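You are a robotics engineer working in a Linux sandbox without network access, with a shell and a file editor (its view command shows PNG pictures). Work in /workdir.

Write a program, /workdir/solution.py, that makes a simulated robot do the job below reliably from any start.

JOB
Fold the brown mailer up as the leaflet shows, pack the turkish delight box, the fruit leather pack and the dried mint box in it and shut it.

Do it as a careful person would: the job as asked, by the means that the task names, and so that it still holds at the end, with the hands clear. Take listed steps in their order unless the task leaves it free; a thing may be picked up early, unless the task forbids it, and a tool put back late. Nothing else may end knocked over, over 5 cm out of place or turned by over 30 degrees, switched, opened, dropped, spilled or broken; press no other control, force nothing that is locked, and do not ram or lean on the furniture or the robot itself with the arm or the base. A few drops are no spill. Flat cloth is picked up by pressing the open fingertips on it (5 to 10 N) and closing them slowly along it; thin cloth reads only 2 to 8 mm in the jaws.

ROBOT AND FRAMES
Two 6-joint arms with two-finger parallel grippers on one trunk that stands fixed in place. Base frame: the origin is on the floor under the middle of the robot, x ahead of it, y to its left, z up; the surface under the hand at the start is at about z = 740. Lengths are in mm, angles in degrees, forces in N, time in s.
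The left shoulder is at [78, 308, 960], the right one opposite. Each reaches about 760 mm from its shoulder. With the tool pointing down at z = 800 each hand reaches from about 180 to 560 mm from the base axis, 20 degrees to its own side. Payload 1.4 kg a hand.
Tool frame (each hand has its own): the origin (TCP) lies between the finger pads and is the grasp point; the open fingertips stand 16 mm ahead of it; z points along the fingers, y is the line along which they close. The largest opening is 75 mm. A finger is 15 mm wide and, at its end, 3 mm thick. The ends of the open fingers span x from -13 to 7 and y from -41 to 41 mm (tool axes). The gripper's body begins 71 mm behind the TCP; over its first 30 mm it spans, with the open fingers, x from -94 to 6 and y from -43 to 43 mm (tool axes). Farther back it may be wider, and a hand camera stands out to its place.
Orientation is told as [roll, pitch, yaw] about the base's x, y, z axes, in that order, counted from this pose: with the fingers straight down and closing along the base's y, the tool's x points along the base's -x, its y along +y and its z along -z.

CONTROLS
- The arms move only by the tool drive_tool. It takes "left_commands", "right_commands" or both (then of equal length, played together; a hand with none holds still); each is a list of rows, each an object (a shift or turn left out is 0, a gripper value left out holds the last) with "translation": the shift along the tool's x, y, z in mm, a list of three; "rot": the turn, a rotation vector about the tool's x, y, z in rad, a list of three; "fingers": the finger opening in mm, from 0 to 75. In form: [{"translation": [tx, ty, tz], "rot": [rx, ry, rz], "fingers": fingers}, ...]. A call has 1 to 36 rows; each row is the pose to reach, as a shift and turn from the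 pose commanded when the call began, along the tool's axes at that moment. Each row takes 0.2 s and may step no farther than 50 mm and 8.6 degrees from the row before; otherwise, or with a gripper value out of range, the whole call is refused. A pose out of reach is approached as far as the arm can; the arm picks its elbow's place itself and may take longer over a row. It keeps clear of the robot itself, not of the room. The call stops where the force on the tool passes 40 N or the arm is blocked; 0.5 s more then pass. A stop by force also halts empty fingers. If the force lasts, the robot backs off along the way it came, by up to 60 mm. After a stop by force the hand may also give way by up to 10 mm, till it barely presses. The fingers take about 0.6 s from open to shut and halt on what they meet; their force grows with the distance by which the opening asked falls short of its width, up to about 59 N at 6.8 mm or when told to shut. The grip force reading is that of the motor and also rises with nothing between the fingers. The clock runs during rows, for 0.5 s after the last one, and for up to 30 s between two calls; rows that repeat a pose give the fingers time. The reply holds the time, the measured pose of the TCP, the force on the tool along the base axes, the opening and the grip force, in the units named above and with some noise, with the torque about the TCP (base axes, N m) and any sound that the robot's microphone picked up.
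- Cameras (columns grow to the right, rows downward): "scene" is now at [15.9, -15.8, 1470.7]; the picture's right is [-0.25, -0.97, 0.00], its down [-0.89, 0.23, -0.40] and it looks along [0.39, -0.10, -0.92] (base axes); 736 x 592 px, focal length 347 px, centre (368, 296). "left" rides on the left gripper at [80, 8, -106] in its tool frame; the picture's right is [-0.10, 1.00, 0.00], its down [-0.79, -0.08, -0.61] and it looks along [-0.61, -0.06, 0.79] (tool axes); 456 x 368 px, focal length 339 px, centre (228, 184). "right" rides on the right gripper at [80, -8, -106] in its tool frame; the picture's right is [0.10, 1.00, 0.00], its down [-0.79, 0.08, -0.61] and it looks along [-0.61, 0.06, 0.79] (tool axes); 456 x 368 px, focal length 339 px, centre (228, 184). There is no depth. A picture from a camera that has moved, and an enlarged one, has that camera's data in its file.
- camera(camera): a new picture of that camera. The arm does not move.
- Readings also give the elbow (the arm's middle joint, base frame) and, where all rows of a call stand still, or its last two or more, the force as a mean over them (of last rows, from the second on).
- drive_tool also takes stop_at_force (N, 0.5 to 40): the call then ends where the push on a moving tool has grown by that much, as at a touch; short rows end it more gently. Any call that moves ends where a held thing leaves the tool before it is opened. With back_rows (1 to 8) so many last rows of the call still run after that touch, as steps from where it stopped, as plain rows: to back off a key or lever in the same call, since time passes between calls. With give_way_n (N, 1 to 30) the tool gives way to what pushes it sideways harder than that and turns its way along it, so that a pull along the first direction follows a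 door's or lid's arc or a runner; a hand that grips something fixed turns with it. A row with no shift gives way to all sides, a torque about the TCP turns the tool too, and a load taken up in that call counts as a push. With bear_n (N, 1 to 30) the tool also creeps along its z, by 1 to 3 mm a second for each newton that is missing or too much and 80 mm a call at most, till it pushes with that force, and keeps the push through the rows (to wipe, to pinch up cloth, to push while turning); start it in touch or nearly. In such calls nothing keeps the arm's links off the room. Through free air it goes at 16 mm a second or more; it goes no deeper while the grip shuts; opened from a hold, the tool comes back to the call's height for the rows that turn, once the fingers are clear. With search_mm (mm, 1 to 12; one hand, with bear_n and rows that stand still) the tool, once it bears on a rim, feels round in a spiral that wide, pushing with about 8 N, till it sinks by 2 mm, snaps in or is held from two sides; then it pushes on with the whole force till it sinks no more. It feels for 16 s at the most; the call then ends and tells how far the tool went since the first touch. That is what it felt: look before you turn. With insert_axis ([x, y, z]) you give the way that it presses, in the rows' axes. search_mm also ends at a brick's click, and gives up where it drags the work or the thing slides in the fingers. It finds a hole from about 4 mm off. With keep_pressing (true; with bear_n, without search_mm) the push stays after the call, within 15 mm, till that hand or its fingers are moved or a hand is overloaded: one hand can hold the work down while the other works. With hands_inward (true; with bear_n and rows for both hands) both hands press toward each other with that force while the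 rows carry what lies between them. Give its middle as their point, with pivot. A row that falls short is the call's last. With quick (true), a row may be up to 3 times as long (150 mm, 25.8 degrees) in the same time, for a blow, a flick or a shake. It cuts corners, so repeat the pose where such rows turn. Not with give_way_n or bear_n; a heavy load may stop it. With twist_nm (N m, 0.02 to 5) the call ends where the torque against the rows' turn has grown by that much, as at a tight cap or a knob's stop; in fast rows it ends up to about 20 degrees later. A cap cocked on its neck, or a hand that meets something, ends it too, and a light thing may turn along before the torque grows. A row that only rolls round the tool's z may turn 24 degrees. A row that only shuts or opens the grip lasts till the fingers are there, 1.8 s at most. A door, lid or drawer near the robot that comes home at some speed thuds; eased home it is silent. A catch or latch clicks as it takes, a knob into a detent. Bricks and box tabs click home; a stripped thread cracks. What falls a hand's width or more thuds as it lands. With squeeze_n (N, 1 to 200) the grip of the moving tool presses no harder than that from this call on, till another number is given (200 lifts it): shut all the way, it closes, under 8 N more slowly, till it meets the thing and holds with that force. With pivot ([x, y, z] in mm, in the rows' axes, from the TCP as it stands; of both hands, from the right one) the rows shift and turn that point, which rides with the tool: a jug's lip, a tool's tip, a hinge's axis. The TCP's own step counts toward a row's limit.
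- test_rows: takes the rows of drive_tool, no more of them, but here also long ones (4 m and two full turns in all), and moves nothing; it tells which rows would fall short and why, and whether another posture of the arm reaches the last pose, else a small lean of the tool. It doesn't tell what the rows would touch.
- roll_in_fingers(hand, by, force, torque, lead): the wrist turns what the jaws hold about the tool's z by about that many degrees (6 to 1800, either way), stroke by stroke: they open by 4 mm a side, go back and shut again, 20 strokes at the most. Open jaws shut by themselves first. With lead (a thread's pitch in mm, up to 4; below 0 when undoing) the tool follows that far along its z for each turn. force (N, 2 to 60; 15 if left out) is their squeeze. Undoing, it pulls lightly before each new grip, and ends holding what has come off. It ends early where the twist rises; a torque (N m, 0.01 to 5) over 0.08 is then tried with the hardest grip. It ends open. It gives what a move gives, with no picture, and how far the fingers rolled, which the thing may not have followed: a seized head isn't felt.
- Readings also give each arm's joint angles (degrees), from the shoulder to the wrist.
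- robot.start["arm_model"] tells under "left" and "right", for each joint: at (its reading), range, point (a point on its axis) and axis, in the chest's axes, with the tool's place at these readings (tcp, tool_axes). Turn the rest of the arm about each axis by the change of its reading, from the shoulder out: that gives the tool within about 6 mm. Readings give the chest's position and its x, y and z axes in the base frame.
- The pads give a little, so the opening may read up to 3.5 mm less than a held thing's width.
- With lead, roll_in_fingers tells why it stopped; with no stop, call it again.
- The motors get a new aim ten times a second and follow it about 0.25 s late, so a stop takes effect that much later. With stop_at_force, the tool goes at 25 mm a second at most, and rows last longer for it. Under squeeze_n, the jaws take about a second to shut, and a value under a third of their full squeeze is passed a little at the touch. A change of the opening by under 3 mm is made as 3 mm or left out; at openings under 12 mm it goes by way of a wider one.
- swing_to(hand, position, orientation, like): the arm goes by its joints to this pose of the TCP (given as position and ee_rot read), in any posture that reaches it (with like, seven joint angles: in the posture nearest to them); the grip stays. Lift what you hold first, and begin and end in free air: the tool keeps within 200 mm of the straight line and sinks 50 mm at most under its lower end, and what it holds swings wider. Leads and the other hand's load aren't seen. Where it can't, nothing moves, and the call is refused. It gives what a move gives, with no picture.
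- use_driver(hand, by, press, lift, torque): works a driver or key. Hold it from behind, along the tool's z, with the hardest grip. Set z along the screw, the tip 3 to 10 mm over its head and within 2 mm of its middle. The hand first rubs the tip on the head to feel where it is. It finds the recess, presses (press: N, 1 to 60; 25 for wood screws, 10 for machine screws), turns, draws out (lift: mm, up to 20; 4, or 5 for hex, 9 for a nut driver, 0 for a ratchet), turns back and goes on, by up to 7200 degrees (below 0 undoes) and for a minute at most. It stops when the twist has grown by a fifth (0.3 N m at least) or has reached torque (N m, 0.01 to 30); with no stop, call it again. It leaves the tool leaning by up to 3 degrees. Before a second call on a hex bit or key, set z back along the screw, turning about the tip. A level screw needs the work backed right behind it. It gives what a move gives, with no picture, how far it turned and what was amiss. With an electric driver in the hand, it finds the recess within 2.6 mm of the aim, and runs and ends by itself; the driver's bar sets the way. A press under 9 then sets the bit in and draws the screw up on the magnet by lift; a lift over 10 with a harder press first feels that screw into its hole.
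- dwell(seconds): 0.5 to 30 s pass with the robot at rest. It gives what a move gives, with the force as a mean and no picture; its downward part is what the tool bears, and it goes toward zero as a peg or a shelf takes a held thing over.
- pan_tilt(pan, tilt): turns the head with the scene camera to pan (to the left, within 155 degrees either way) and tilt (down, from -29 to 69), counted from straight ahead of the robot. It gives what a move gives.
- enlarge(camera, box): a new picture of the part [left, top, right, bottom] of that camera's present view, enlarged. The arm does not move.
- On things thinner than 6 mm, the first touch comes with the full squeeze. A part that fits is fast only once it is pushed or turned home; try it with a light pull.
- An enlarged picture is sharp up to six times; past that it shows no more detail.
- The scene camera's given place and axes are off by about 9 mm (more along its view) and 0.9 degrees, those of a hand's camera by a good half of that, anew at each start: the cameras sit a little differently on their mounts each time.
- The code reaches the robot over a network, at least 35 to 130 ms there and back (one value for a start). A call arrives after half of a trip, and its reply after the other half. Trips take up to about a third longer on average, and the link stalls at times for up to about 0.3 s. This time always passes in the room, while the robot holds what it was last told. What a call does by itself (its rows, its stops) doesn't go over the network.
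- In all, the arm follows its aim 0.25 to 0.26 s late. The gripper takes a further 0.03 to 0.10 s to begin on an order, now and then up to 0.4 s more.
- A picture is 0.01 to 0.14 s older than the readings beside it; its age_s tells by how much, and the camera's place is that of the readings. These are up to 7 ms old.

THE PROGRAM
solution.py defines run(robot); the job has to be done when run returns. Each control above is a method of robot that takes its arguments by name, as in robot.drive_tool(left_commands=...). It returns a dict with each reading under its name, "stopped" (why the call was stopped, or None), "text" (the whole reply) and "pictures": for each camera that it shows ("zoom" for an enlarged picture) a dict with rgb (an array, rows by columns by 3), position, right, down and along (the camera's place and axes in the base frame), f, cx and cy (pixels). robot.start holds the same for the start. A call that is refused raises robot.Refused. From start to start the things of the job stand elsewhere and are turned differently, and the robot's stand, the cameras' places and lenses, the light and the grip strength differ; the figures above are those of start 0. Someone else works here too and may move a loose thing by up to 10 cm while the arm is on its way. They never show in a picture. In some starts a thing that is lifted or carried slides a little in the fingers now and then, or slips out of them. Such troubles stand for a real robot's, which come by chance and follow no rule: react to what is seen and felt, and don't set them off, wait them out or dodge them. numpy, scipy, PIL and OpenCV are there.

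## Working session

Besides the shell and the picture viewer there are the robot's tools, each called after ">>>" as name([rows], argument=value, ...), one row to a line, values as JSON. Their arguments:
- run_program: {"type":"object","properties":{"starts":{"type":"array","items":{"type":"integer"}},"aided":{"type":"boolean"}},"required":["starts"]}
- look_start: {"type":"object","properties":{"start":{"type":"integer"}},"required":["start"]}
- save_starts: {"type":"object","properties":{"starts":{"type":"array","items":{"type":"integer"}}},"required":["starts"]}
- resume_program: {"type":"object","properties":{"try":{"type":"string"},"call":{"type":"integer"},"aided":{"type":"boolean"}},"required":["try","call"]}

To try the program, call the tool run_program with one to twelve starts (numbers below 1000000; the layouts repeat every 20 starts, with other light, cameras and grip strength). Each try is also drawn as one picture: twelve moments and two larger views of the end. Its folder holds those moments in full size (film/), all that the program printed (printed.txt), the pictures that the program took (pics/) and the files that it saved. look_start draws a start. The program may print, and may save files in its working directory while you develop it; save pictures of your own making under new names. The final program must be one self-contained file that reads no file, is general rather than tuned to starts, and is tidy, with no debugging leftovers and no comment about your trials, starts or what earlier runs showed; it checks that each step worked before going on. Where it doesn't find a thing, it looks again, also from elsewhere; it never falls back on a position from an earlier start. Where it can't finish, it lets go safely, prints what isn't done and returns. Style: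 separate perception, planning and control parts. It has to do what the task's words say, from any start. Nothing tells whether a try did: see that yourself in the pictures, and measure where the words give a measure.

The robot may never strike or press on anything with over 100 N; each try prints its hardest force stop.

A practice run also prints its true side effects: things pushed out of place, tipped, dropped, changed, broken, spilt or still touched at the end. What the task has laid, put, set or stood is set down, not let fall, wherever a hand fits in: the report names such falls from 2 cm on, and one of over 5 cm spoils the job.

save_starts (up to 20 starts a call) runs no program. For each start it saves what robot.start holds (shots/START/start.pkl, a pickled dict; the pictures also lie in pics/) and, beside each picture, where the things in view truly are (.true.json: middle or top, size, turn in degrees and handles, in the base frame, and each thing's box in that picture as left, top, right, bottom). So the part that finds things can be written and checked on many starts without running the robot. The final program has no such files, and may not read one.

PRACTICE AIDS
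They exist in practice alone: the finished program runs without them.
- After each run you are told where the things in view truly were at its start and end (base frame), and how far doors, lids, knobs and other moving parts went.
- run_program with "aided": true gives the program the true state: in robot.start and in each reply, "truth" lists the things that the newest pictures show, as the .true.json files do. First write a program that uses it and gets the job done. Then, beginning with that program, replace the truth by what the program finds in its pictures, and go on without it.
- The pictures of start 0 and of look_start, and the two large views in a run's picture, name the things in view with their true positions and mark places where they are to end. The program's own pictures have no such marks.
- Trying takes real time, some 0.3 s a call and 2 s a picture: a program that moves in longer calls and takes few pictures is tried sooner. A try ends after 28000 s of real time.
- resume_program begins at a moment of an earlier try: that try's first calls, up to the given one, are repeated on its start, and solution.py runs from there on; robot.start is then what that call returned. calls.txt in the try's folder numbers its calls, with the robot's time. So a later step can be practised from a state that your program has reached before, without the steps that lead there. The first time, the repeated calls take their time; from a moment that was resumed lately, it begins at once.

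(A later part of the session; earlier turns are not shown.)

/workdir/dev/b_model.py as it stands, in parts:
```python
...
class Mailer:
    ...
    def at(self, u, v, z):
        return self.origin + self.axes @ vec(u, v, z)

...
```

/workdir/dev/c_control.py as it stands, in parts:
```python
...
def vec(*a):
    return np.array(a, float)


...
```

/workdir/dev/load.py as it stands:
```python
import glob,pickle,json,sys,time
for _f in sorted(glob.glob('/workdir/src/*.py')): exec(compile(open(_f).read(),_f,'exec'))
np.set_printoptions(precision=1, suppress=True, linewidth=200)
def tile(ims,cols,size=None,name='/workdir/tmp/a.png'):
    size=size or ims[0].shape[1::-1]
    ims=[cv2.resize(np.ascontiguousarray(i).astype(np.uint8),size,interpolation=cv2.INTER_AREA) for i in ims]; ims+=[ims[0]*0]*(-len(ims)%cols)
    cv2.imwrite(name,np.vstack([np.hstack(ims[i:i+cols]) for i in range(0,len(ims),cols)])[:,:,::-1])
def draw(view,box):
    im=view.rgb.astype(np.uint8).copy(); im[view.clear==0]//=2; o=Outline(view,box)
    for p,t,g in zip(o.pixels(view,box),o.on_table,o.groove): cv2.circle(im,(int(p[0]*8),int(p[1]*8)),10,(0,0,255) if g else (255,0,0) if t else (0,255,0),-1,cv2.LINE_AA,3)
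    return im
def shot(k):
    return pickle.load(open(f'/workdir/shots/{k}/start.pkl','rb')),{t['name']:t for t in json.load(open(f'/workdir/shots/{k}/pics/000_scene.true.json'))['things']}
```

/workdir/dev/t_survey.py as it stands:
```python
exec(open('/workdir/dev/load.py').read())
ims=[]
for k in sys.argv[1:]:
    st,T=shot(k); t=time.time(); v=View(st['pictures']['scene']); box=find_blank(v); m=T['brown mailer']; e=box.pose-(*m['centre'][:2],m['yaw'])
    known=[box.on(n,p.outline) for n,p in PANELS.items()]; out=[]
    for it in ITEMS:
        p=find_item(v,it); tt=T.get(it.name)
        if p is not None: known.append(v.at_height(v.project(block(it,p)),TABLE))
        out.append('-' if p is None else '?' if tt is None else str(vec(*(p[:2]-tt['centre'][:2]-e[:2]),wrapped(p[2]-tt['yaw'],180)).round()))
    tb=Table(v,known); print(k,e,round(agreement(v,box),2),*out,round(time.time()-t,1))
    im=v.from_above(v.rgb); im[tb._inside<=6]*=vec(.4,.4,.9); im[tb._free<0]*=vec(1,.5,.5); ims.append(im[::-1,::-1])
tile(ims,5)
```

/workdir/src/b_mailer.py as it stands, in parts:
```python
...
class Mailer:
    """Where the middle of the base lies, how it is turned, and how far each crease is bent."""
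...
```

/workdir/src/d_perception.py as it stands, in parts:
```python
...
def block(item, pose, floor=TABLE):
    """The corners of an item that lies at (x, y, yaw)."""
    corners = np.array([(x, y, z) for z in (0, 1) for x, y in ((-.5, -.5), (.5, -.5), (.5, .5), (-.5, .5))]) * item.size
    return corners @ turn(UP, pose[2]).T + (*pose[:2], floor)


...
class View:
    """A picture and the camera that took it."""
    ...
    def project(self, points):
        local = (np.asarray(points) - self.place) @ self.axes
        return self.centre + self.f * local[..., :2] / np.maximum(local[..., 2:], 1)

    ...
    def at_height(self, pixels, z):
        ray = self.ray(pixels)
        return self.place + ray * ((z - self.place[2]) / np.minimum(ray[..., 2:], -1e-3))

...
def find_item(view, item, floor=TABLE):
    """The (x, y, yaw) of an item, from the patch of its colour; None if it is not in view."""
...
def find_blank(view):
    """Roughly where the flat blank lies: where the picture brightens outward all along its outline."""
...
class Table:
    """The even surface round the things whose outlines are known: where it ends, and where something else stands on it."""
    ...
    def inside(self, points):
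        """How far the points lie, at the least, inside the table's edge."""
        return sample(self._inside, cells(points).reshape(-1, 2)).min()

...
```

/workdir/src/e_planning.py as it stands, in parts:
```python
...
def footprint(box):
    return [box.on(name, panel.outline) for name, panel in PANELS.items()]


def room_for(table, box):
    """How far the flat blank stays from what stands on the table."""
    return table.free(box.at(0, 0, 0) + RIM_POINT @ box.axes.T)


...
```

```bash
cd /workdir; cat dev/f_fold.py
```

```text
def lean(M,hand,side=0,back=0,camera='out'):
    """tool leaning to its own side and toward the robot by so many degrees"""
    s=SIDE[hand]; z=vec(-s*np.tan(np.radians(side)),np.tan(np.radians(back)),-1)
    return M.tool(z,(s,0,0) if camera=='out' else (0,-1,0))
def hold(A,M,hand,u,v,rot,force=14):
    A.move({hand:[M.way((u,v,130),rot,0),M.way((u,v,15))]})
    A.move({hand:[M.way((u,v,3)),M.way((u,v,3),force=(0,0,-force))]},step=10)
def padway(M,rot,grip,out):
    """ways for the end of the finger that lies toward out"""
    y=M.R.T@rot[:,1]; off=y*np.sign(y@out)*grip/2
    return (lambda p,force=(0,0,0): M.way(np.array(p)-off,rot,grip,force)),off
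def lift_edge(A,M,h,hinge,out,length,rot,deg=44,push=5,across=1.3,grip=40):
    hinge=vec(*hinge,0); out=vec(*out,0); P=hinge+out*(length+10); W,off=padway(M,rot,grip,out)
    A.move({h:[W(P+20*UP)]})
    A.move({h:[W(P+2*UP),W(P+2*UP,-2*UP)]},step=6)
    z=(M.inv(A.tip(h))+off)[2]; E=hinge+out*(length-2)+z*UP
    A.move({h:[W(E,-2*UP-out*2.5),W(E,-2.5*UP-out*push)]},step=6)
    at=M.inv(A.tip(h))+off; print('  edge z',z.round(1),at,'off',((at-hinge)@out-length).round(1))
    hinge=hinge+out*((at-hinge)@out-length)+at[2]*UP
    e=lambda a: cos(a)*out+sin(a)*UP; n=lambda a: cos(a)*UP-sin(a)*out
    A.move({h:[W(hinge+length*e(a),-push*e(a)+n(a)*across*min(1,a/12)) for a in np.arange(0,deg+1,4)]},step=10)
    return lambda: A.move({h:[W(hinge+length*e(deg)),W(hinge+length*e(deg)+15*out+10*UP)]},step=15)
def drag(A,D,M,G,force=7):
    pts={'left':(-125,0),'right':(125,0)}
    A.move({h:[M.way((*pts[h],130),lean(M,h,10,0,'front'),0),M.way((*pts[h],15))] for h in HANDS})
    A.move({h:[M.way((*pts[h],3)),M.way((*pts[h],3),force=(0,0,-force))] for h in HANDS},step=10)
    y0=np.degrees(np.arctan2(M.R[1,0],M.R[0,0])); y1=np.degrees(np.arctan2(G.R[1,0],G.R[0,0]))
    Fs=[Frame(*(M.o+(G.o-M.o)*t)[:2],y0+(y1-y0)*t) for t in np.linspace(0,1,6)[1:]]
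    def f(h):
        d=unit(G.P(*pts[h],0)-M.P(*pts[h],0)); return d*force*.4-force*UP
    A.move({h:[Way(F.P(*pts[h],3),lean(F,h,10,0,'front'),0,f(h)) for F in Fs] for h in HANDS},step=15)
    A.move({h:[G.way((*pts[h],3)),G.way((*pts[h],130))] for h in HANDS},step=20)
    return D.look('dragged',half=200)
def pincer(A,M,h,edge,out,rot,deg=45,squeeze=10,press=25,D=None):
    """rot: upright orientation, closing along out"""
    edge=vec(*edge,0); out=vec(*out,0); axis=M.R@np.cross(out,UP); sg=np.sign((M.R.T@rot[:,1])@out)
    def W(p,which,a,grip,force=(0,0,0),share=1,half=37.5):
        R=turn(axis,a)@rot
        return M.way(np.array(p)-which*sg*half*(M.R.T@R[:,1]),R,grip,force,share*which*sg*half)
    P=edge+6*out
    A.move({h:[W(P+60*UP,1,-8,75),W(P+15*UP,1,-8,75)]})
    A.move({h:[W(P+2*UP,1,-8,75),W(P+2*UP,1,-8,75,-2*UP)]},step=6)
    at=lambda which: M.inv(A.tip(h)+which*sg*A.width(h)/2*A.pose(h)[1][:,1])
    z=at(1)[2]; P=edge-6*out+z*UP
    A.move({h:[W(P,1,-8,75,-2*UP-3*out)]},step=6); P=at(1); print('  pad at',P-edge,z.round(1))
    Q=P-75*out+3*UP
    A.move({h:[W(P,1,-2,75,-4*UP),W(Q,-1,-2,75,-press*UP,0)]},step=12); print('  tips',at(1),at(-1),M.R.T@A.push(h))
    if D: D.look('pressed',hands=[])
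    A.move({h:[W(Q,-1,-2,55,-press*UP,0)]},rest=4,squeeze_n=squeeze); print('  width',A.width(h))
    path=[W(Q,-1,-2,55,-press*UP,1,36)]
    for a in np.arange(2,deg+1,4):
        path.append(W(Q,-1,a,55,-press*UP,1,36))
        if D:
            A.move({h:path},step=10); path=[]; D.look(a,hands=[]); print('  tips',at(1),at(-1),A.width(h),A.reading[h+'_gripper_force']); a<20 and A.robot.enlarge(camera=h,box=[100,100,380,324])
    if path: A.move({h:path},step=10)
    A.move({h:[W(Q,-1,deg,75),W(Q+40*UP,-1,deg,75),W(Q+100*UP,-1,0,75)]},step=20,squeeze_n=200)
def swing(A,M,h,H,out,rot,until,holder=None,down=28,squeeze=4,limit=20,stride=9,D=None):
    H=vec(*H); out=vec(*out,0); along=np.cross(UP,out); e=lambda a: cos(a)*out+sin(a)*UP; n=lambda a: cos(a)*UP-sin(a)*out
    for k in range(40):
        p=M.inv(A.tip(h))-H; a=np.degrees(np.arctan2(p@UP,p@out)); a+=360*(a<-90); r=np.hypot(p@UP,p@out)
        f=M.R.T@A.push(h); t=np.clip(f@n(a),0,limit)
        if D and k%2==0: D.look(f'a={a:.0f} r={r:.0f} t={f@n(a):.1f} c={-f@e(a):.1f}',hands=[])
        if a>until-2 or t>=limit: break
        b=min(a+stride,until); F=(t+.4)*n(b)-(squeeze+.15*t)*e(b)
        paths={h:[M.way(H+r*e(b),rot(b),0,F)]}
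        if holder: paths[holder]=[A.goal[holder]._replace(force=M.R@(-(F@out)*out-down*UP))]
        A.move(paths,step=25)
    return a,r
Grasp=namedtuple('Grasp','hand panel point slant flip')
def grasp_pose(M,g):
    R,_=M.place(g.panel); z=turn(UP,g.slant)@-PANELS[g.panel].out
    return M.on(g.panel,vec(*g.point,0)),R@tool_axes(z,g.flip*np.cross(UP,z))
def scoop(A,M,g,tau,depth,D=None,gap=46,clear=8,angles=None):
    """pinch a panel whose edge stands a little off the table, bending it to tau"""
    h=g.hand; out=M.axes@PANELS[g.panel].out; N=M.bent(angles or {g.panel:tau}); tip,rot=grasp_pose(N,g); z=rot[:,2]
    e=cos(tau)*out+sin(tau)*UP; n=cos(tau)*UP-sin(tau)*out
    E=M.on(g.panel,vec(*g.point,0)+depth*PANELS[g.panel].out); T=E-depth*e-(1.5+clear)*n
    W=lambda p,grip,f=(0,0,0): Way(p+n*grip/2,rot,grip,vec(*f))
    short=max(0,(743-T[2])/e[2]); T=T+short*e
    A.move({h:[W(T-80*z,gap),W(T-28*z,gap)]}); miss=A.goal[h].tip-A.tip(h); print('  miss',miss,'short',short)
    A.move({h:[W(T-14*z+miss,gap),W(T+miss,gap,2*z*(short>0))]},step=7)
    if D: D.look('scoop',hands=[h]); D.side(h)
    T=T+miss+(clear+4)*n; tip=tip+short*e
    A.move({h:[W(T,gap-2*clear-8),W(T+(tip-T)*.1,10),W(T+(tip-T)*.3,0),W(tip,0,-4*UP)]},step=8,rest=2)
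    return N,g._replace(point=vec(*g.point)+short*PANELS[g.panel].out[:2])
def let_go(A,g,M,rest,gap=30):
    """ease the panel back to about where it stays, open, and draw off"""
    N=M.bent(rest if isinstance(rest,dict) else {g.panel:rest}); carry(A,g,between(M,N,4),2); release(A,g.hand,gap)
def release(A,h,gap=30,off=None):
    tip,rot=A.pose(h); A.move({h:[Way(tip,rot,0),Way(tip,rot,gap),Way(tip,rot,gap),Way(tip+55*(-rot[:,2] if off is None else off),rot,gap)]},step=15,squeeze_n=200)
def carry(A,g,states,down=5,step=20):
    A.move({g.hand:[Way(*grasp_pose(M,g),0,-down*UP) for M in states]},step=step)
def between(M,N,n=8):
    return [Mailer(M.origin+(N.origin-M.origin)*t,M.yaw+(N.yaw-M.yaw)*t,{k:M.angle(k)+(N.angle(k)-M.angle(k))*t for k in PANELS}) for t in np.arange(1,n+1)/n]
def held(A,h):
    if not .8<A.width(h)<5: raise Failure(f'{h} holds nothing {A.width(h)}')
def grab(A,M,g,gap=34,down=3):
    h=g.hand; tip,rot=grasp_pose(M,g); z=-M.place(g.panel)[0]@PANELS[g.panel].out if 'wall' in g.panel else rot[:,2]
    A.move({h:[Way(tip-75*z,rot,gap),Way(tip-45*z,rot,gap)]},squeeze_n=200); miss=A.goal[h].tip-A.tip(h)
    A.move({h:[Way(tip+miss,rot,gap),Way(tip+miss,rot,0),Way(tip+miss,rot,0,-down*UP)]},step=15,rest=1); held(A,h)
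def away(A,h,M,z=150):
    s=SIDE[h]; p=M.inv(A.goal[h].tip); A.move({h:[Way(M.at(p[0],p[1],max(p[2],z))),Way(vec(330,-s*300,930),M.tool((0,0,-1),(0,-1,0)))]})
def raised(M,z): return Mailer(M.origin+z*UP,M.yaw,M.angles)
def both(A,gs,states,downs,step=20):
    A.move({g.hand:[Way(*grasp_pose(M,g),0,-d*UP) for M in states] for g,d in zip(gs,downs)},step=step)
def overfold(A,M,g,to,force,squeeze,hold=5,D=None):
    """the tool keeps its lean and the panel pivots in a light grip"""
    h=g.hand; rot=A.goal[h].rot; a0=M.angle(g.panel); W=lambda a,f: Way(grasp_pose(M.bent({g.panel:a}),g)[0],rot,0,-f*UP)
    A.move({h:[W(a0,force[0])]},step=10); A.move({h:[A.goal[h]]},rest=2,squeeze_n=squeeze)
    A.move({h:[W(a,f) for a,f in zip(np.linspace(a0,to,5),np.linspace(*force,5))]},step=8)
    A.robot.dwell(seconds=hold)
    if D: D.look('over',hands=[h])
    A.move({h:[W((a0+to)/2,force[0]*.6),W(a0,4)]},step=10)
def chain(h,t1,t2): return {h+' outer wall':t1,h+' wall top':t2,h+' inner wall':t2}
def park(A,h,M):
    s=SIDE[h]; tip,rot=A.goal[h][:2]; p=M.inv(tip)
    A.move({h:[Way(M.at(p[0],p[1],max(p[2],150)),rot),Way(vec(330,-s*290,910),tool_axes((0,0,-1),(-1,0,0)))]})
def anchor(A,M,h,u,slant):
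    s=SIDE[h]; g=Grasp(h,'front wall',(s*u,-100),s*slant,-s); grab(A,M,g,down=8); return g
def front_ear(A,D,M,h,to=143):
    s=SIDE[h]; n=h+' front ear'; g=Grasp(h,n,(s*122,-97),-s*80,s); N=M.bent({n:8,'front wall':88})
    grab(A,N,g); N2=N.bent({n:to}); carry(A,g,between(N,N2,10),1); A.robot.dwell(seconds=6); D.look(n,hands=[h])
    let_go(A,g,N2,85,24)
def back_ear(A,D,M,an,h,to=120):
    s=SIDE[h]; n=h+' back ear'; g=Grasp(h,n,(s*120,85),-s*17,s)
    carry(A,an,[raised(M,58)],-1)
    N,g=scoop(A,raised(M,34),g,55,22,gap=64,clear=14)
    N=raised(N,-34); both(A,[an,g],[N],[5,3])
    N2=N.bent({n:to}); carry(A,g,between(N,N2,6),4); A.robot.dwell(seconds=6); D.look(n,hands=[h])
    let_go(A,g,N2,72,24)
def side_wall(A,D,M,an,h,t1=86,t2=60):
    s=SIDE[h]; g=Grasp(h,h+' inner wall',(s*205,0),-s*15,s)
    carry(A,an,[raised(M,58)],-1)
    N,g=scoop(A,raised(M,50),g,55,22,gap=64,clear=14,angles=chain(h,5,25))
    N=raised(N,-50); both(A,[an,g],[N],[5,3]); release(A,an.hand); park(A,an.hand,M); D.look('side',hands=[h])
    for a,b in ((5,t2),(t1,(120-t1)/2)):
        N2=N.bent(chain(h,a,b)); carry(A,g,between(N,N2,6),3); N=N2; A.robot.dwell(seconds=4); D.look((a,b),hands=[h])
    let_go(A,g,N,chain(h,.63*(t1-12),.6*(t2-12)),24)
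def upright(M,h,out=0,back=0):
    s=SIDE[h]; return M.tool(cos(back)*vec(-s*sin(out),0,-cos(out))+vec(0,sin(back),0),(0,-1,0))
def press_flat(A,D,M,h,u0,v,high,inner,low,side,down,hold=5):
    s=SIDE[h]; R=upright(M,h); W=lambda u,z,f=(0,0,0): M.way((s*(u0+u),v,z),R,0,f)
    A.move({h:[W(55,120),W(55,high)]})
    A.move({h:[W(25,high),W(0,high,(-s*side,0,0)),W(-inner,high,(-s*side*.9,0,-down*.5))]},step=15); D.look('in',hands=[h])
    A.move({h:[W(-inner,low,(-s*side*.3,0,-down))]},step=8); A.robot.dwell(seconds=hold); D.look('flat',hands=[h])
    A.move({h:[W(-inner,high,(-s*side*.5,0,0)),W(-inner+15,high+15),W(15,80),W(15,130)]},step=20)
def outer_wall(A,D,M,an,h,v=-25):
    s=SIDE[h]; R=upright(M,h,40); W=lambda u,z,f=(0,0,0),R=R: M.way((s*u,v,z),R,0,f)
    carry(A,an,[raised(M,58)],-1)
    A.move({h:[W(270,130),W(230,22),W(160,20)]}); D.look('under',hands=[h])
    e=lambda a: vec(s*cos(a),0,sin(a)); n=lambda a: vec(-s*sin(a),0,cos(a)); H=vec(s*93.4,v,1.5)
    f=lambda a: .2*np.radians(.365*a+7.6)/.055*n(a)
    A.move({h:[W(145,22,f(30))],an.hand:[Way(*grasp_pose(M,an),0,-8*UP)]},step=12); D.look('down',hands=[h])
    S=np.arange(40,93,7.5)
    A.move({h:[M.way(H+52*e(a)-4.5*n(a),upright(M,h,40-(a-40)*.4),0,f(a)) for a in S],an.hand:[Way(*grasp_pose(M,an),0,-8*UP-M.axes@f(a)*vec(.5,.5,0)) for a in S]},step=15)
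    A.robot.dwell(seconds=5); D.look('up',hands=[h])
    A.move({h:[M.way(H+52*e(55)-4.5*n(55),R,0),W(175,45),W(230,120)],an.hand:[Way(*grasp_pose(M,an),0,-8*UP)]},step=20)
def pin(A,M,h,u,v,R,force=6):
    z=M.axes.T@R[:,2]; P=vec(u,v,3)
    A.move({h:[M.way(P-130*z,R,0),M.way(P-20*z)]}); A.move({h:[M.way(P),M.way(P,force=(0,0,-force))]},step=10)
    return lambda: A.move({h:[M.way(P),M.way(P-130*z)]})
def back_wall(A,D,M,to=86):
    n='left back ear'; g=Grasp('left',n,(-122,92),-9,-1)
    unpin=pin(A,M,'right',25,0,upright(M,'right',12,12))
    grab(A,M,g); N=M.bent({n:90}); carry(A,g,[N],3); N2=N.bent({'back wall':68}); carry(A,g,between(N,N2,6),4); A.robot.dwell(seconds=5); D.look('back 1',hands=['left'])
    let_go(A,g,N2,{'back wall':35,n:M.angle(n)},30); M=D.look('free',hands=[])
    g=Grasp('left',n,(-122,92),-45,-1); grab(A,M.bent({n:max(80,M.angle(n))}),g); unpin(); A.move({'right':[M.way((200,-30,190),upright(M,'right',30,28))]})
    N=M.bent({n:90}); carry(A,g,[N],3); N2=N.bent({'back wall':to}); carry(A,g,between(N,N2,6),6)
    return g,N2
def straddle(M,h,t1,r,tilt,grip,force=(0,0,0),back=28,v=0,off=0):
    """outer fingertip on the outer wall, r from its foot, the tool tilted outward from the wall"""
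    s=SIDE[h]; e=lambda a: vec(s*cos(a),0,sin(a)); n=lambda a: vec(-s*sin(a),0,cos(a)); a=t1-tilt
    return M.way(vec(s*93.4,v,1.5)+r*e(t1)-(1.5+off)*n(t1)+grip/2*n(a),M.tool(-cos(back)*e(a)+vec(0,sin(back),0),(0,-1,0)),grip,force)
def roll_over(A,D,M,h):
    s=SIDE[h]; t=M.angle(h+' outer wall'); n=lambda a: vec(-s*sin(a),0,cos(a)); W=lambda *a,**k: straddle(M,h,*a,**k)
    P=W(t,50,25,54,off=8); z=M.axes@vec(s*cos(t-10),0,sin(t-10))
    A.move({h:[P._replace(tip=P.tip+90*z+30*UP),P._replace(tip=P.tip+45*z)]}); D.look('near',hands=[h])
    A.move({h:[P,W(t,50,25,50)]},step=12); D.look('on',hands=[h]); D.side(h)
    A.move({h:[W(a,50,25,50,2*(a-t)/40*n(a)) for a in np.linspace(t,90,6)]},step=12); D.look('up',hands=[h]); D.side(h)
    A.move({h:[W(90,42,12,45,2*n(90)),W(90,34,4,34,2*n(90))]},step=8); D.look('down',hands=[h]); D.side(h)
    A.move({h:[W(90,30,0,22,n(90)),W(90,30,0,16)]},step=8,rest=1); D.look('ten',hands=[h]); D.side(h)
    A.move({h:[W(90,30,0,0,off=-5)]},step=8,rest=3); D.look('shut',hands=[h]); D.side(h)
PALM=vec(6,0,-87)
def outer_wall2(A,D,M,h,v=-25,lift=45):
    s=SIDE[h]; o=OTHER[h]; R=upright(M,h,40); W=lambda u,z,f=(0,0,0),R=R: M.way((s*u,v,z),R,0,f); G=A.goal[o]._replace(aside=0.)
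    A.move({o:[G._replace(tip=G.tip+lift*UP,force=UP)]},step=15)
    A.move({h:[W(270,130),W(230,22),W(160,20)]}); D.look('under',hands=[h])
    e=lambda a: vec(s*cos(a),0,sin(a)); n=lambda a: vec(-s*sin(a),0,cos(a)); H=vec(s*93.4,v,1.5)
    f=lambda a: .2*np.radians(.365*a+7.6)/.055*n(a)
    A.move({h:[W(145,22,f(30))],o:[G._replace(force=-8*UP)]},step=12); D.look('down',hands=[h])
    S=np.arange(40,93,7.5)
    A.move({h:[M.way(H+52*e(a)-4.5*n(a),upright(M,h,40-(a-40)*.4),0,f(a)) for a in S],o:[G._replace(force=-8*UP-M.axes@f(a)*vec(.5,.5,0)) for a in S]},step=15)
    A.robot.dwell(seconds=5); D.look('up',hands=[h])
    A.move({h:[M.way(H+52*e(55)-4.5*n(55),R,0),W(175,45),W(230,120)],o:[G._replace(force=-8*UP)]},step=20)
def soft(A,paths,**k):
    try: A.move(paths,**k)
    except Failure:
        if 'left the tool' not in A.reading['stopped']: raise
        A.move(paths,**k)
def roll_over(A,D,M,h,t):
    s=SIDE[h]; n=lambda a: vec(-s*sin(a),0,cos(a)); W=lambda *a,back=40,**k: straddle(M,h,*a,back=back,v=32,**k)
    P=W(t,50,25,54,off=8); z=M.axes@vec(s*cos(t-10),0,sin(t-10))
    A.move({h:[P._replace(tip=P.tip+90*z+30*UP),P._replace(tip=P.tip+45*z)]})
    A.move({h:[P,W(t,50,25,50)]},step=12); D.look('on',hands=[h])
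    A.move({h:[W(a,50,25,50,1.2*(a-t)/40*n(a)) for a in np.linspace(t,90,6)]},step=12); D.look('up',hands=[h])
    A.move({h:[W(90,42,12,45,n(90),back=44),W(90,32,2,38,n(90),back=50)]},step=8); D.look('down',hands=[h])
    soft(A,{h:[W(90,32,0,10,back=50),W(90,32,0,10,back=50)._replace(grip=0)]},step=8,rest=8); D.look('shut',hands=[h])
def latch(A,D,M,h):
    def L(t):
        D.note(A.robot.enlarge(camera='scene',box=[250,200,500,400])); M=D.frame()
        print(t,[round(M.angle(h+' '+k),1) for k in ('outer wall','wall top','inner wall')],A.width(h),A.force(h),'palm',M.inv(A.tip(h)+A.pose(h)[1]@PALM),A.push(h)[2].round())
    tip,rot=A.pose(h)
< truncated lines 213-354 >
...ut=M.axes[:,0]*s
    z=unit(np.cross(M.axes[:,0],a-b)); z*=-np.sign(z[2]); n=N.place('lid')[0][:,2]
    return Way((a+b)/2-lift*z,tool_axes(cos(side)*z-sin(side)*out,out),np.linalg.norm(a-b)+wider,push*n)
def close_lid(A,D,M,h='left'):
    L=lambda t: D.look(t,hands=[h],P=(0,20,100),half=170); W=lambda *a,**k: corner_way(M,h,*a,u=20,**k)
    P=W(28,100,lift=45,wider=26); A.move({h:A.swing(h,P._replace(tip=P.tip+M.axes@vec(0,38,35)))}); L('over')
    A.move({h:[W(15,100,lift=12,wider=24)._replace(rot=P.rot)]},step=15); L('near')
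    A.move({h:[W(28,100,wider=8,push=1.5)]},step=12); L('on')
    A.move({h:[W(38,108,push=2),W(48,113,push=2.5)]},step=10); L(48)
    for a in (57,63,70): A.move({h:[W(a,113,push=3)]},step=8); L(a)
def fold_wings(A,D,M):
    L=lambda t: D.look(t,hands=[],P=(0,20,120),half=170)
    G={h:Grasp(h,h+' lid wing',(SIDE[h]*114,185),SIDE[h]*20,SIDE[h]) for h in HANDS}; W=lambda h,a,back=0,grip=0,f=0: (lambda t,r: Way(t-back*r[:,2],r,grip,-f*UP))(*grasp_pose(M.bent({h+' lid wing':a}),G[h]))
    A.move({h:A.swing(h,W(h,0,70,50)._replace(tip=W(h,0,70).tip+50*UP),W(h,0,45,50)) for h in HANDS},squeeze_n=200); miss={h:A.goal[h].tip-A.tip(h) for h in HANDS}
    A.move({h:[W(h,0,0,g)._replace(tip=W(h,0).tip+miss[h]) for g in (50,0)]+[W(h,0,f=3)] for h in HANDS},step=15,rest=2); print([A.width(h) for h in HANDS]); L('pinched')
    for h in HANDS:
        o=OTHER[h]; K=A.goal[o]; inward=-SIDE[h]*M.axes[:,0]
        A.move({h:[W(h,a,f=2) for a in range(15,91,15)]},step=20); A.robot.dwell(seconds=3); L('bent')
        A.move({h:[W(h,70),W(h,50),W(h,50,0,30),W(h,50,0,30),W(h,45,50,30)]},step=20)
        A.move({h:A.swing(h,wing_way(M,h,85,15,30))+[wing_way(M,h,36,8,30)]})
        for *p,f in ((28,26,16,0),(8,36,10,2.5),(-12,36,6,4),(-28,26,4,3)):
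            A.move({h:[wing_way(M,h,*p,force=(-f,0,0))],o:[K._replace(force=K.force-f*inward)]},step=12); L(p)
        soft(A,{h:[wing_way(M,h,-28,3,-3)],o:[K]},step=8,rest=3); A.move({h:[wing_way(M,h,-28,3,-3,force=(0,-3,0))]}); L('flat'); print(A.width(h))
    def go(a,*P,**k): A.move({h:[wing_way(M.bent({'lid':a}),h,*p)._replace(force=-3*UP*(p[1]<4)) for p in P] for h in HANDS},**k)
    for a in (18,34,50): go(a,(-28,3,-3),step=12)
    A.robot.dwell(seconds=5); L('tilted'); go(24,(-28,3,-3),step=12)
    go(24,(-26,20,4),(-10,40,10),(30,40,20),(80,40,20,200),step=15); L('free')
def close_lid(A,D,M,h='left'):
    L=lambda t: D.look(t,hands=[h],P=(0,20,100),half=170); W=lambda *a,f=0,**k: corner_way(M,h,*a,u=25,**k)._replace(force=-f*UP); t=M.angle('lid')
    A.move({h:A.swing(h,W(t,104,lift=70,wider=12),W(t,104,lift=35,wider=12))}); L('over')
    A.move({h:[W(t,104,wider=4)]},step=12); L('on')
    A.move({h:[W(t+10,110,f=2.5),W(48,113,f=3)]},step=10); L(48)
    for a in (57,63,70): A.move({h:[W(a,113,f=3)]},step=8); L(a)
    o=OTHER[h]; s=SIDE[o]; R=M.tool((-s*.5,0,-1),(s,0,0)); P=lambda a,up=0,f=0,l=205: Way(M.bent({'lid':a}).on('lid',vec(s*48,l,-2-up)),R,0,-f*UP)
    A.move({o:A.swing(o,P(70,70),P(70,25))}); A.move({o:[P(70),P(70,f=3.5)]},step=8); L('second')
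    A.move({h:[W(70,113,wider=22),W(70,113,wider=22,lift=60),W(70,113,wider=22,lift=80)._replace(tip=M.at(-170,-80,190))]},step=15); L('first off')
    for a,f in ((80,4),(90,5),(90,12)): A.move({o:[P(a,f=f)]},step=6,rest=2); D.look((a,f),hands=[o],P=(0,20,100),half=170)
    A.robot.dwell(seconds=4); A.move({o:[P(90,f=3),P(90,10),P(90,25),P(90,70)]},step=6); L('end')
def close_lid(A,D,M,h='left'):
    L=lambda t: D.look(t,hands=[h],P=(0,20,100),half=170); W=lambda *a,f=0,**k: corner_way(M,h,*a,u=5,**k)._replace(force=-f*UP); t=M.angle('lid'); s=SIDE[h]
    A.move({h:A.swing(h,W(t,104,lift=70,wider=12),W(t,104,lift=35,wider=12))}); L('over')
    A.move({h:[W(t,104,wider=4)]},step=12); L('on')
    A.move({h:[W(t+10,110,f=2.5),W(48,113,f=3)]},step=10); L(48)
    for a in (56,61,66): A.move({h:[W(a,113,f=3)]},step=8); L(a)
    def P(a,back,grip,f,up=0):
        R=turn(M.axes[:,0],back)@M.tool((-s*sin(20),0,-cos(20)),(s,0,0)); y=R[:,1]*np.sign(R[:,1]@M.axes[:,1])
        return Way(M.bent({'lid':a}).on('lid',vec(s*5,231.8-36,-1.5))-grip/2*y+up*UP,R,grip,-f*UP)
    A.move({h:[P(67,20,50,3),P(70,5,58,3)]},step=8); L('flap off')
    for a,f in ((80,4),(90,5),(90,12)): A.move({h:[P(a,0,60,f)]},step=6,rest=2); L((a,f))
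    A.robot.dwell(seconds=4); A.move({h:[P(90,0,60,3),P(90,0,60,0,10),P(90,0,60,0,25),P(90,0,60,0,80)]},step=6); L('end')
def crease_flap(A,D,M,h='left',lid=-60,to=143):
    s=SIDE[h]; g=Grasp(h,'tuck flap',(s*30,270),-s*38,s); tip,rot=grasp_pose(M,g); out=M.place(g.panel)[0]@PANELS[g.panel].out
    A.move({h:A.swing(h,Way(tip+55*out-20*rot[:,2],rot,50))},squeeze_n=200); miss=A.goal[h].tip-A.tip(h)
    A.move({h:[Way(tip+miss,rot,50),Way(tip+miss,rot,0)]},step=15,rest=2); held(A,h)
    S=lambda a: M.bent({'tuck flap':a,'lid':lid*min(1,a/110)}); W=lambda a: Way(*grasp_pose(S(a),g),0,-(2+6*min(1,a/110))*UP)
    A.move({h:[W(a) for a in np.linspace(15,to,9)]},step=20); A.robot.dwell(seconds=5); D.look('held',hands=[h],P=(0,60,120),half=150)
    N=M.bent({'tuck flap':72,'lid':14}); carry(A,g,between(S(to),M.bent({'tuck flap':80,'lid':-10}),6)+[N],2); A.robot.dwell(seconds=3); D.look('back',hands=[h],P=(0,60,120),half=150)
    carry(A,g,[M.bent({'tuck flap':78,'lid':2})],1); release(A,h,30)
def crease_wings(A,D,M):
    L=lambda t: D.look(t,hands=[],P=(0,20,120),half=170)
    G={h:Grasp(h,h+' lid wing',(SIDE[h]*114,185),SIDE[h]*20,SIDE[h]) for h in HANDS}; W=lambda h,a,back=0,grip=0,f=0: (lambda t,r: Way(t-back*r[:,2],r,grip,-f*UP))(*grasp_pose(M.bent({h+' lid wing':a}),G[h]))
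    A.move({h:A.swing(h,W(h,0,70,50)._replace(tip=W(h,0,70).tip+50*UP),W(h,0,45,50)) for h in HANDS},squeeze_n=200); miss={h:A.goal[h].tip-A.tip(h) for h in HANDS}
    A.move({h:[W(h,0,0,g)._replace(tip=W(h,0).tip+miss[h]) for g in (50,0)] for h in HANDS},step=15,rest=2); print([A.width(h) for h in HANDS])
    A.move({h:[W(h,a,f=3) for a in range(15,91,15)] for h in HANDS},step=20); A.robot.dwell(seconds=4); L('bent')
    A.move({h:[W(h,70),W(h,50),W(h,50,0,30),W(h,50,0,30),W(h,45,50,30)] for h in HANDS},step=20)
def tuck_wings(A,D,M,to=56,bent=100):
    L=lambda t: D.look(t,P=(0,20,120),half=170); t0=M.angle('lid')
    def W(h,lid,wing,off=0,down=0):
        s=SIDE[h]; N=M.bent({'lid':lid,h+' lid wing':wing}); n=N.place(h+' lid wing')[0][:,2]
        return Way(N.on(h+' lid wing',vec(s*(81.7+33),197,-2-off)),M.tool((-s*cos(25),0,-sin(25)),(0,-1,0)),0,(off==0)*n*max(0,wing-50)*.11-down*UP)
    A.move({h:A.swing(h,W(h,t0,60,70),W(h,t0,50,20)) for h in HANDS}); L('near')
    A.move({h:[W(h,t0,52),W(h,t0,68),W(h,t0+5,84,0,1),W(h,t0+10,bent,0,2)] for h in HANDS},step=10); L('in')
    for a in (30,45,to): A.move({h:[W(h,a,bent,0,2)] for h in HANDS},step=10); L(a)
    A.robot.dwell(seconds=4)
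    A.move({h:[W(h,to,90,.1,1),W(h,to,90,20),W(h,to,90,70)] for h in HANDS},step=10); L('free')
def stand_by(A,M,*hands):
    paths={}
    for h in hands:
        s=SIDE[h]; tip,rot=A.goal[h][:2]; p=M.local(tip); a=Way(M.at(s*max(s*p[0],150),min(p[1],-50),max(p[2],130)),rot)
        keep=A.goal[h]; A.goal[h]=a._replace(grip=keep.grip); paths[h]=[a]+A.swing(h,Way(M.at(s*235,-20,170),M.tool((-s*.7,0,-1),(0,-1,0)))); A.goal[h]=keep
    A.move(paths)
def tuck_wings(A,D,M,to=56,bent=99):
    L=lambda t: D.look(t,P=(0,20,120),half=170); t0=M.angle('lid')
    def W(h,lid,wing,rear=0,off=0,f=0,drive=0,el=32,yaw=20):
        s=SIDE[h]; N=M.bent({'lid':lid,h+' lid wing':wing}); R=N.place('lid')[0]
        z=vec(-s*cos(yaw)*cos(el),-sin(el),sin(yaw)*cos(el)); y=vec(s*sin(yaw),0,cos(yaw)); rot=R@tool_axes(z,np.cross(z,y)*np.sign(np.cross(z,y)[1]))
        a=N.on(h+' lid wing',vec(s*(81.7+32),194,-1.5)); grip=((a-N.on('lid',vec(0,194,-1.5-rear)))@R[:,2])/cos(yaw)
        return Way(a-grip/2*R@y-off*rot[:,2],rot,grip,R@vec(-s*f,-1.5*drive,drive))
    A.move({h:A.swing(h,W(h,t0,45,14,70),W(h,t0,45,14,20)) for h in HANDS}); L('near')
    A.move({h:[W(h,t0,50,12),W(h,t0,68,8,f=.7),W(h,t0,84,4,f=1.5),W(h,t0+3,bent,f=2.5,drive=.3)] for h in HANDS},step=10); L('in')
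    for a in (30,45,to): A.move({h:[W(h,a,bent,f=2.5,drive=.7+a/60)] for h in HANDS},step=10); L(a)
    A.robot.dwell(seconds=4)
    A.move({h:[W(h,to,85,drive=1.5),W(h,to,85,3,15),W(h,to,85,8,30),W(h,to,85,8,80)] for h in HANDS},step=8); L('free')
def crease_flap(A,D,M,h='left',lid=-35,to=116):
    s=SIDE[h]; g=Grasp(h,'tuck flap',(s*30,270),-s*38,s); tip,rot=grasp_pose(M,g); out=M.place(g.panel)[0]@PANELS[g.panel].out
    A.move({h:A.swing(h,Way(tip+55*out-20*rot[:,2],rot,50))},squeeze_n=200); miss=A.goal[h].tip-A.tip(h)
    A.move({h:[Way(tip+miss,rot,50),Way(tip+miss,rot,0)]},step=15,rest=2); held(A,h)
    S=lambda a: M.bent({'tuck flap':a,'lid':lid*min(1,a/110)}); W=lambda a: Way(*grasp_pose(S(a),g),0,-(2+6*min(1,a/110))*UP)
    A.move({h:[W(a) for a in np.linspace(15,to,8)]},step=20); A.robot.dwell(seconds=5); D.look('held',hands=[h],P=(0,60,120),half=150)
    N=M.bent({'tuck flap':64,'lid':14}); carry(A,g,between(S(to),M.bent({'tuck flap':70,'lid':-5}),5)+[N],2); A.robot.dwell(seconds=3); D.look('back',hands=[h],P=(0,60,120),half=150)
    carry(A,g,[M.bent({'tuck flap':64,'lid':2})],1); release(A,h,30)
def corner_way(M,h,lid,flap,dl=28,df=38,lift=0,wider=0,f=0,u=5,side=20):
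    s=SIDE[h]; N=M.bent({'lid':lid,'tuck flap':flap})
    a,b=N.on('lid',vec(s*u,231.8-dl,-1.5)),N.on('tuck flap',vec(s*u,231.8+df,-1.5)); out=M.axes[:,0]*s
    z=unit(np.cross(M.axes[:,0],a-b)); z*=-np.sign(z[2])
    return Way((a+b)/2-lift*z,tool_axes(cos(side)*z-sin(side)*out,out),min(75,np.linalg.norm(a-b)+wider),-f*UP)
def close_lid(A,D,M,h='left'):
    L=lambda t: D.look(t,hands=[h],P=(0,20,100),half=170); W=lambda *a,**k: corner_way(M,h,*a,**k); t=M.angle('lid'); b=M.angle('tuck flap'); s=SIDE[h]
    A.move({h:A.swing(h,W(t,b,lift=70,wider=12),W(t,b,lift=35,wider=12))}); L('over')
    A.move({h:[W(t,b,wider=4)]},step=12); L('on')
    for p,f in (((t+8,b+12),3),((t+16,b+28),4),((46,113),4)): A.move({h:[W(*p,f=f)]},step=10); L(p)
    for a in (56,61,66): A.move({h:[W(a,113,f=4)]},step=8); L(a)
    def P(a,back,grip,f,up=0):
        R=turn(M.axes[:,0],back)@M.tool((-s*sin(20),0,-cos(20)),(s,0,0)); y=R[:,1]*np.sign(R[:,1]@M.axes[:,1])
        return Way(M.bent({'lid':a}).on('lid',vec(s*5,231.8-28,-1.5))-grip/2*y+up*UP,R,grip,-f*UP)
    A.move({h:[P(67,28,48,4),P(70,5,58,4)]},step=8); L('flap off')
    for a,f in ((80,5),(90,6),(90,12)): A.move({h:[P(a,0,60,f)]},step=6,rest=2); L((a,f))
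    A.robot.dwell(seconds=4); A.move({h:[P(90,0,60,3),P(90,0,60,0,10),P(90,0,60,0,25),P(90,0,60,0,80)]},step=6); L('end')
def corner_way(M,h,lid,flap,dl=30,df=38,lift=0,wider=0,f=0,u=5,side=25,most=10):
    s=SIDE[h]; N=M.bent({'lid':lid,'tuck flap':flap}); n=N.place('lid')[0][:,2]
    a,b=N.on('lid',vec(s*u,231.8-dl,-1.5)),N.on('tuck flap',vec(s*u,231.8+df,-1.5)); out=M.axes[:,0]*s
    y=unit(a-b)
    if y[2]<-sin(most): y=cos(most)*M.axes[:,1]-sin(most)*UP
    w=(a-b)@n/(y@n); z=unit(np.cross(M.axes[:,0],y)); z*=-np.sign(z[2])
    return Way(b+w/2*y-lift*z,tool_axes(cos(side)*z-sin(side)*out,out),min(75,w+wider),-f*UP)
def fold_wing(A,D,M,h,to=120,down=12):
    s=SIDE[h]; o=OTHER[h]; n=h+' lid wing'; L=lambda t: D.look(t,hands=[h],P=(0,20,120),half=170); K=A.goal[o]._replace(force=-down*UP); inward=-s*M.axes[:,0]
    g=Grasp(h,n,(s*118,188),s*45,s); W=lambda a,back=0,grip=0,f=0,lid=M.angle('lid'): (lambda t,r: Way(t-back*r[:,2],r,grip,-f*UP))(*grasp_pose(M.bent({n:a,'lid':lid}),g))
    A.move({h:A.swing(h,W(0,60,50))},squeeze_n=200); miss=A.goal[h].tip-A.tip(h)
    A.move({h:[W(0,0,k)._replace(tip=W(0).tip+miss) for k in (50,0)],o:[K]},step=15,rest=2); held(A,h)
    A.move({h:[W(a,f=2,lid=4) for a in np.linspace(15,to,8)]},step=20); A.robot.dwell(seconds=4); L('bent')
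    A.move({h:[W(95,lid=3),W(70,lid=3),W(70,0,30,lid=3),W(70,0,30,lid=3),W(68,55,30,lid=3)]},step=20); M=M.bent({'lid':L('free').angle('lid')})
    A.move({h:[W(35,65,40,lid=3),wing_way(M,h,75,42,14,200),wing_way(M,h,40,42,14)]}); L('side')
    for *p,f in ((12,40,8,0),(-10,38,4,2.5),(-28,28,2,3)):
        A.move({h:[wing_way(M,h,*p,force=(-f,0,0))],o:[K._replace(force=K.force-f*inward)]},step=12); L(p)
    soft(A,{h:[wing_way(M,h,-28,3,-3)],o:[K]},step=8,rest=3); A.robot.dwell(seconds=3); L('flat'); print(A.width(h))
    A.move({h:[wing_way(M,h,*p) for p in ((-26,20,4),(-10,40,10),(30,40,20),(80,40,20,200))]},step=15)
def close_lid(A,D,M,h='left'):
    L=lambda t: D.look(t,hands=[h],P=(0,20,100),half=170); W=lambda *a,**k: corner_way(M,h,*a,**k); t=M.angle('lid'); b=M.angle('tuck flap'); s=SIDE[h]
    A.move({h:A.swing(h,W(t,b,lift=70,wider=16),W(t,b,lift=35,wider=16))}); L('over')
    A.move({h:[W(t,b,wider=12)]},step=12); L('on')
    for p,w,f in (((15,b+5),8,2),((28,b+15),3,3),((38,96),0,4),((46,113),0,4)): A.move({h:[W(*p,wider=w,f=f)]},step=10); L(p)
    for a in (56,61,66): A.move({h:[W(a,113,f=4)]},step=8); L(a)
    def P(a,back,grip,f,up=0):
        R=turn(M.axes[:,0],back)@M.tool((-s*sin(25),0,-cos(25)),(s,0,0)); y=R[:,1]*np.sign(R[:,1]@M.axes[:,1])
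        return Way(M.bent({'lid':a}).on('lid',vec(s*5,231.8-30,-1.5))-grip/2*y+up*UP,R,grip,-f*UP)
    soft(A,{h:[P(67,28,48,4),P(70,5,58,4)]},step=8); L('flap off')
    for a,f in ((80,5),(90,6),(90,12)): soft(A,{h:[P(a,0,60,f)]},step=6,rest=2); L((a,f))
    A.robot.dwell(seconds=4); soft(A,{h:[P(90,0,60,3),P(90,0,60,0,10),P(90,0,60,0,25),P(90,0,60,0,80)]},step=6); L('end')
def close_lid(A,D,M,h='left'):
    L=lambda t: D.look(t,hands=[h],P=(0,20,100),half=170); t=M.angle('lid'); b=M.angle('tuck flap'); s=SIDE[h]; o=OTHER[h]; d=42; K=A.goal[o]
    def W(lid,flap,wider=0,lift=0,squeeze=0.):
        N=M.bent({'lid':lid,'tuck flap':flap}); R=N.place('lid')[0]; Rf=N.place('tuck flap')[0]
        mf=5*(flap-max(b,.635*(flap-12))); ml=6*(lid-max(t,.635*(lid-12))); fn=mf/d; ft=(fn*(d+110*cos(flap))-ml)/(110*sin(flap))
        F=(1-squeeze)*(fn*Rf[:,2]-ft*Rf[:,1])+squeeze*(ml/110*R[:,2]-4.5*R[:,1])
        return corner_way(M,h,lid,flap,d,d,lift,wider)._replace(force=F)
    A.move({h:A.swing(h,W(t,b,28,70),W(t,b,28,35))}); L('over')
    A.move({h:[W(t,b,28)]},step=12); L('on')
    for p in ((t+4,b+17,26),(t+7,90,24),(17,105,22),(22,116,20),(22,116,6),(22,116,0,0,1)):
        w=W(*p); A.move({h:[w],o:[K._replace(force=-10*UP-w.force*vec(1,1,0))]},step=10); L(p)
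    A.move({o:[K]}); release(A,o); stand_by(A,M,o); L('alone')
    for a in (34,46,54,60,66): A.move({h:[W(a,116,0,0,1)]},step=8); L(a)
    def P(a,back,grip,f,up=0):
        R=turn(M.axes[:,0],back)@M.tool((-s*sin(25),0,-cos(25)),(s,0,0)); y=R[:,1]*np.sign(R[:,1]@M.axes[:,1]); N=M.bent({'lid':a})
        return Way(N.on('lid',vec(s*5,231.8-d,-1.5))-grip/2*y+up*UP,R,grip,f*N.place('lid')[0][:,2])
    soft(A,{h:[P(67,26,56,4),P(70,5,66,4)]},step=8); L('flap off')
    for a,f in ((80,6),(90,8),(90,14)): soft(A,{h:[P(a,0,66,f)]},step=6,rest=2); L((a,f))
    A.robot.dwell(seconds=4); soft(A,{h:[P(90,0,66,3),P(90,0,66,0,10),P(90,0,66,0,25),P(90,0,66,0,80)]},step=6); L('end')
```

```bash
cd /workdir; cat > tmp/tabs.py <<'E'
exec(open('/workdir/dev/load.py').read())
TB={}
for k in range(20):
    st,T=shot(k); v=View(st['pictures']['scene']); box=find_blank(v); known=footprint(box); items={}
    for it in ITEMS:
        p=find_item(v,it)
        if p is not None: known.append(v.at_height(v.project(block(it,p)),TABLE))
        tt=T.get(it.name); items[it.name]=vec(*tt['centre'][:2],tt['yaw']) if tt else p
    tb=Table(v,known); TB[k]=(tb._inside,tb._free,box.pose,items)
pickle.dump(TB,open('/workdir/tmp/tabs.pkl','wb'))
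E
python3 tmp/tabs.py; cat > tmp/room.py <<'E'
exec(open('/workdir/dev/load.py').read())
TB=pickle.load(open('/workdir/tmp/tabs.pkl','rb'))
def table(k):
    t=Table.__new__(Table); t._inside,t._free=TB[k][:2]; return t
if __name__=='__main__':
  for P in eval(sys.argv[1]):
    b=Mailer(*P); print(P,' '.join(f"{k}:{room_for(table(k),b):.0f}" for k in range(20) if room_for(table(k),b)<30),'| edge',' '.join(f"{k}:{table(k).inside([b.at(u,-125,0) for u in (-70,70)]):.0f}/{table(k).inside([b.at(u,-57,0) for u in (-90,90)]):.0f}" for k in range(20) if table(k).inside([b.at(u,-125,0) for u in (-70,70)])<15))
E
python3 tmp/room.py "[(420,-90,-90),(420,90,-90),(395,-60,-75),(395,60,-105),(380,-60,-60),(380,60,-120),(350,0,-45),(350,0,-135),(350,0,-90),(330,0,-90),(330,60,-75),(330,-60,-105),(330,0,-70),(330,0,-110),(330,100,-90),(330,-100,-90)]"; python3 dev/t_survey.py 3 4 9 12 16 10 17 5 6 8 >/dev/null
```

```text
(420, -90, -90) 0:-24 1:-17 2:-12 3:-24 4:-24 6:25 7:-24 8:5 9:-24 10:-24 11:6 12:-24 13:-7 14:-24 15:-24 16:-24 17:29 18:-24 19:-24 | edge 10:13/75 17:6/69
(420, 90, -90) 1:-24 2:-24 3:-24 4:-24 5:-24 7:7 9:-24 10:-24 12:-24 13:16 14:-24 15:13 16:-24 17:30 18:-24 19:-24 | edge 10:6/6 17:6/69
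(395, -60, -75) 0:-14 1:-15 2:-6 3:-24 4:-24 7:-24 9:-24 10:-9 12:-24 14:-24 15:-24 16:-24 18:-24 19:-24 | edge 5:10/71 6:14/75 10:6/27 11:6/67 17:6/23
(395, 60, -105) 1:-24 2:-24 3:-24 4:-24 5:23 7:-24 9:-24 10:-24 12:-24 14:-24 15:-13 16:-24 18:-24 19:-24 | edge 5:10/71 6:14/75 10:6/6 11:6/67 17:6/23
(380, -60, -60) 1:-24 2:-24 3:-24 4:-24 7:-24 9:-24 10:-24 12:-24 14:-24 15:24 16:-24 18:-24 19:-24 | edge 1:15/64 5:6/40 6:6/44 8:7/56 10:6/6 11:6/36 17:6/6
(380, 60, -120) 0:7 1:-24 2:-24 3:-24 4:-24 7:-24 9:-24 10:-24 12:-24 14:-24 15:-2 16:-24 18:-24 19:-24 | edge 1:15/64 5:6/40 6:6/44 8:7/56 10:6/6 11:6/36 17:6/6
(350, 0, -45) 1:-24 2:-24 3:2 4:-24 5:9 7:-24 9:-24 10:-24 14:-2 16:-24 18:-24 19:14 | edge 1:6/24 3:14/44 5:6/6 6:6/6 8:6/16 10:6/6 11:6/6 15:10/45 17:6/6
(350, 0, -135) 0:7 1:-24 2:-24 3:-24 4:-24 7:-24 9:-24 10:-24 12:-19 14:-24 16:-24 18:-24 19:-13 | edge 1:6/24 3:10/48 5:6/6 6:6/6 8:6/16 10:6/6 11:6/6 15:14/44 17:6/6
(350, 0, -90) 1:-19 2:-24 3:-24 4:-24 7:-19 9:-5 10:-21 12:-24 14:-24 15:19 16:-24 18:-24 19:-24 | edge 1:6/71 5:6/47 6:6/51 8:6/63 10:6/6 11:6/43 17:6/6
(330, 0, -90) 1:-13 2:-24 3:-24 4:-24 7:-7 9:15 10:-21 12:-24 14:-24 16:-24 18:-24 19:-24 | edge 1:6/51 2:11/79 3:6/71 5:6/27 6:6/31 8:6/43 10:6/6 11:6/23 15:6/71 17:6/6
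(330, 60, -75) 1:-24 2:-24 3:-24 4:-24 5:-7 9:-24 10:-24 12:11 14:-24 16:-24 18:-24 19:-10 | edge 0:6/62 1:6/30 2:6/58 3:6/50 4:9/70 5:6/6 6:6/10 7:9/68 8:6/22 9:6/66 10:6/6 11:6/6 12:9/70 13:13/70 14:6/62 15:6/54 16:6/62 17:6/6 18:6/66 19:6/62
(330, -60, -105) 0:-0 1:26 2:23 3:-24 4:-24 7:-24 9:-24 10:-16 12:-24 14:-24 16:-8 18:-24 19:-24 | edge 0:6/62 1:6/30 2:6/62 3:6/54 4:6/66 5:6/10 6:6/10 7:9/70 8:6/18 9:6/66 10:6/6 11:6/6 12:13/74 13:13/74 14:6/62 15:6/50 16:6/62 17:6/6 18:6/58 19:6/62
(330, 0, -70) 1:-24 2:-24 3:-24 4:-24 5:25 7:5 9:-20 10:-24 12:2 14:-24 16:-24 18:-24 19:-20 | edge 0:6/56 1:6/24 2:6/52 3:6/44 4:7/64 5:6/6 6:6/6 7:7/64 8:6/16 9:6/60 10:6/6 11:6/6 12:8/64 13:11/68 14:6/56 15:6/48 16:6/56 17:6/6 18:6/60 19:6/56
(330, 0, -110) 0:19 1:17 2:-10 3:-24 4:-24 7:-24 9:4 10:23 12:-24 14:-24 16:-24 18:-24 19:-24 | edge 0:6/56 1:6/24 2:6/56 3:6/48 4:7/63 5:6/6 6:6/6 7:7/64 8:6/16 9:6/60 10:6/6 11:6/6 12:11/68 13:11/68 14:6/56 15:6/44 16:6/56 17:6/6 18:6/60 19:6/56
(330, 100, -90) 1:-24 2:-24 3:-24 4:-24 5:-2 9:-24 10:-24 14:-6 16:-24 18:-24 19:-17 | edge 1:6/51 2:11/79 3:6/71 5:6/23 6:6/31 8:6/43 10:6/6 11:6/23 15:7/71 17:6/6
(330, -100, -90) 0:-13 1:8 3:-24 4:-24 7:-24 9:-24 10:-2 12:-24 14:-24 16:-17 18:-24 19:-24 | edge 1:6/51 3:7/75 5:6/27 6:6/27 8:6/39 10:6/6 11:6/23 15:6/67 17:6/6 18:9/75
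```

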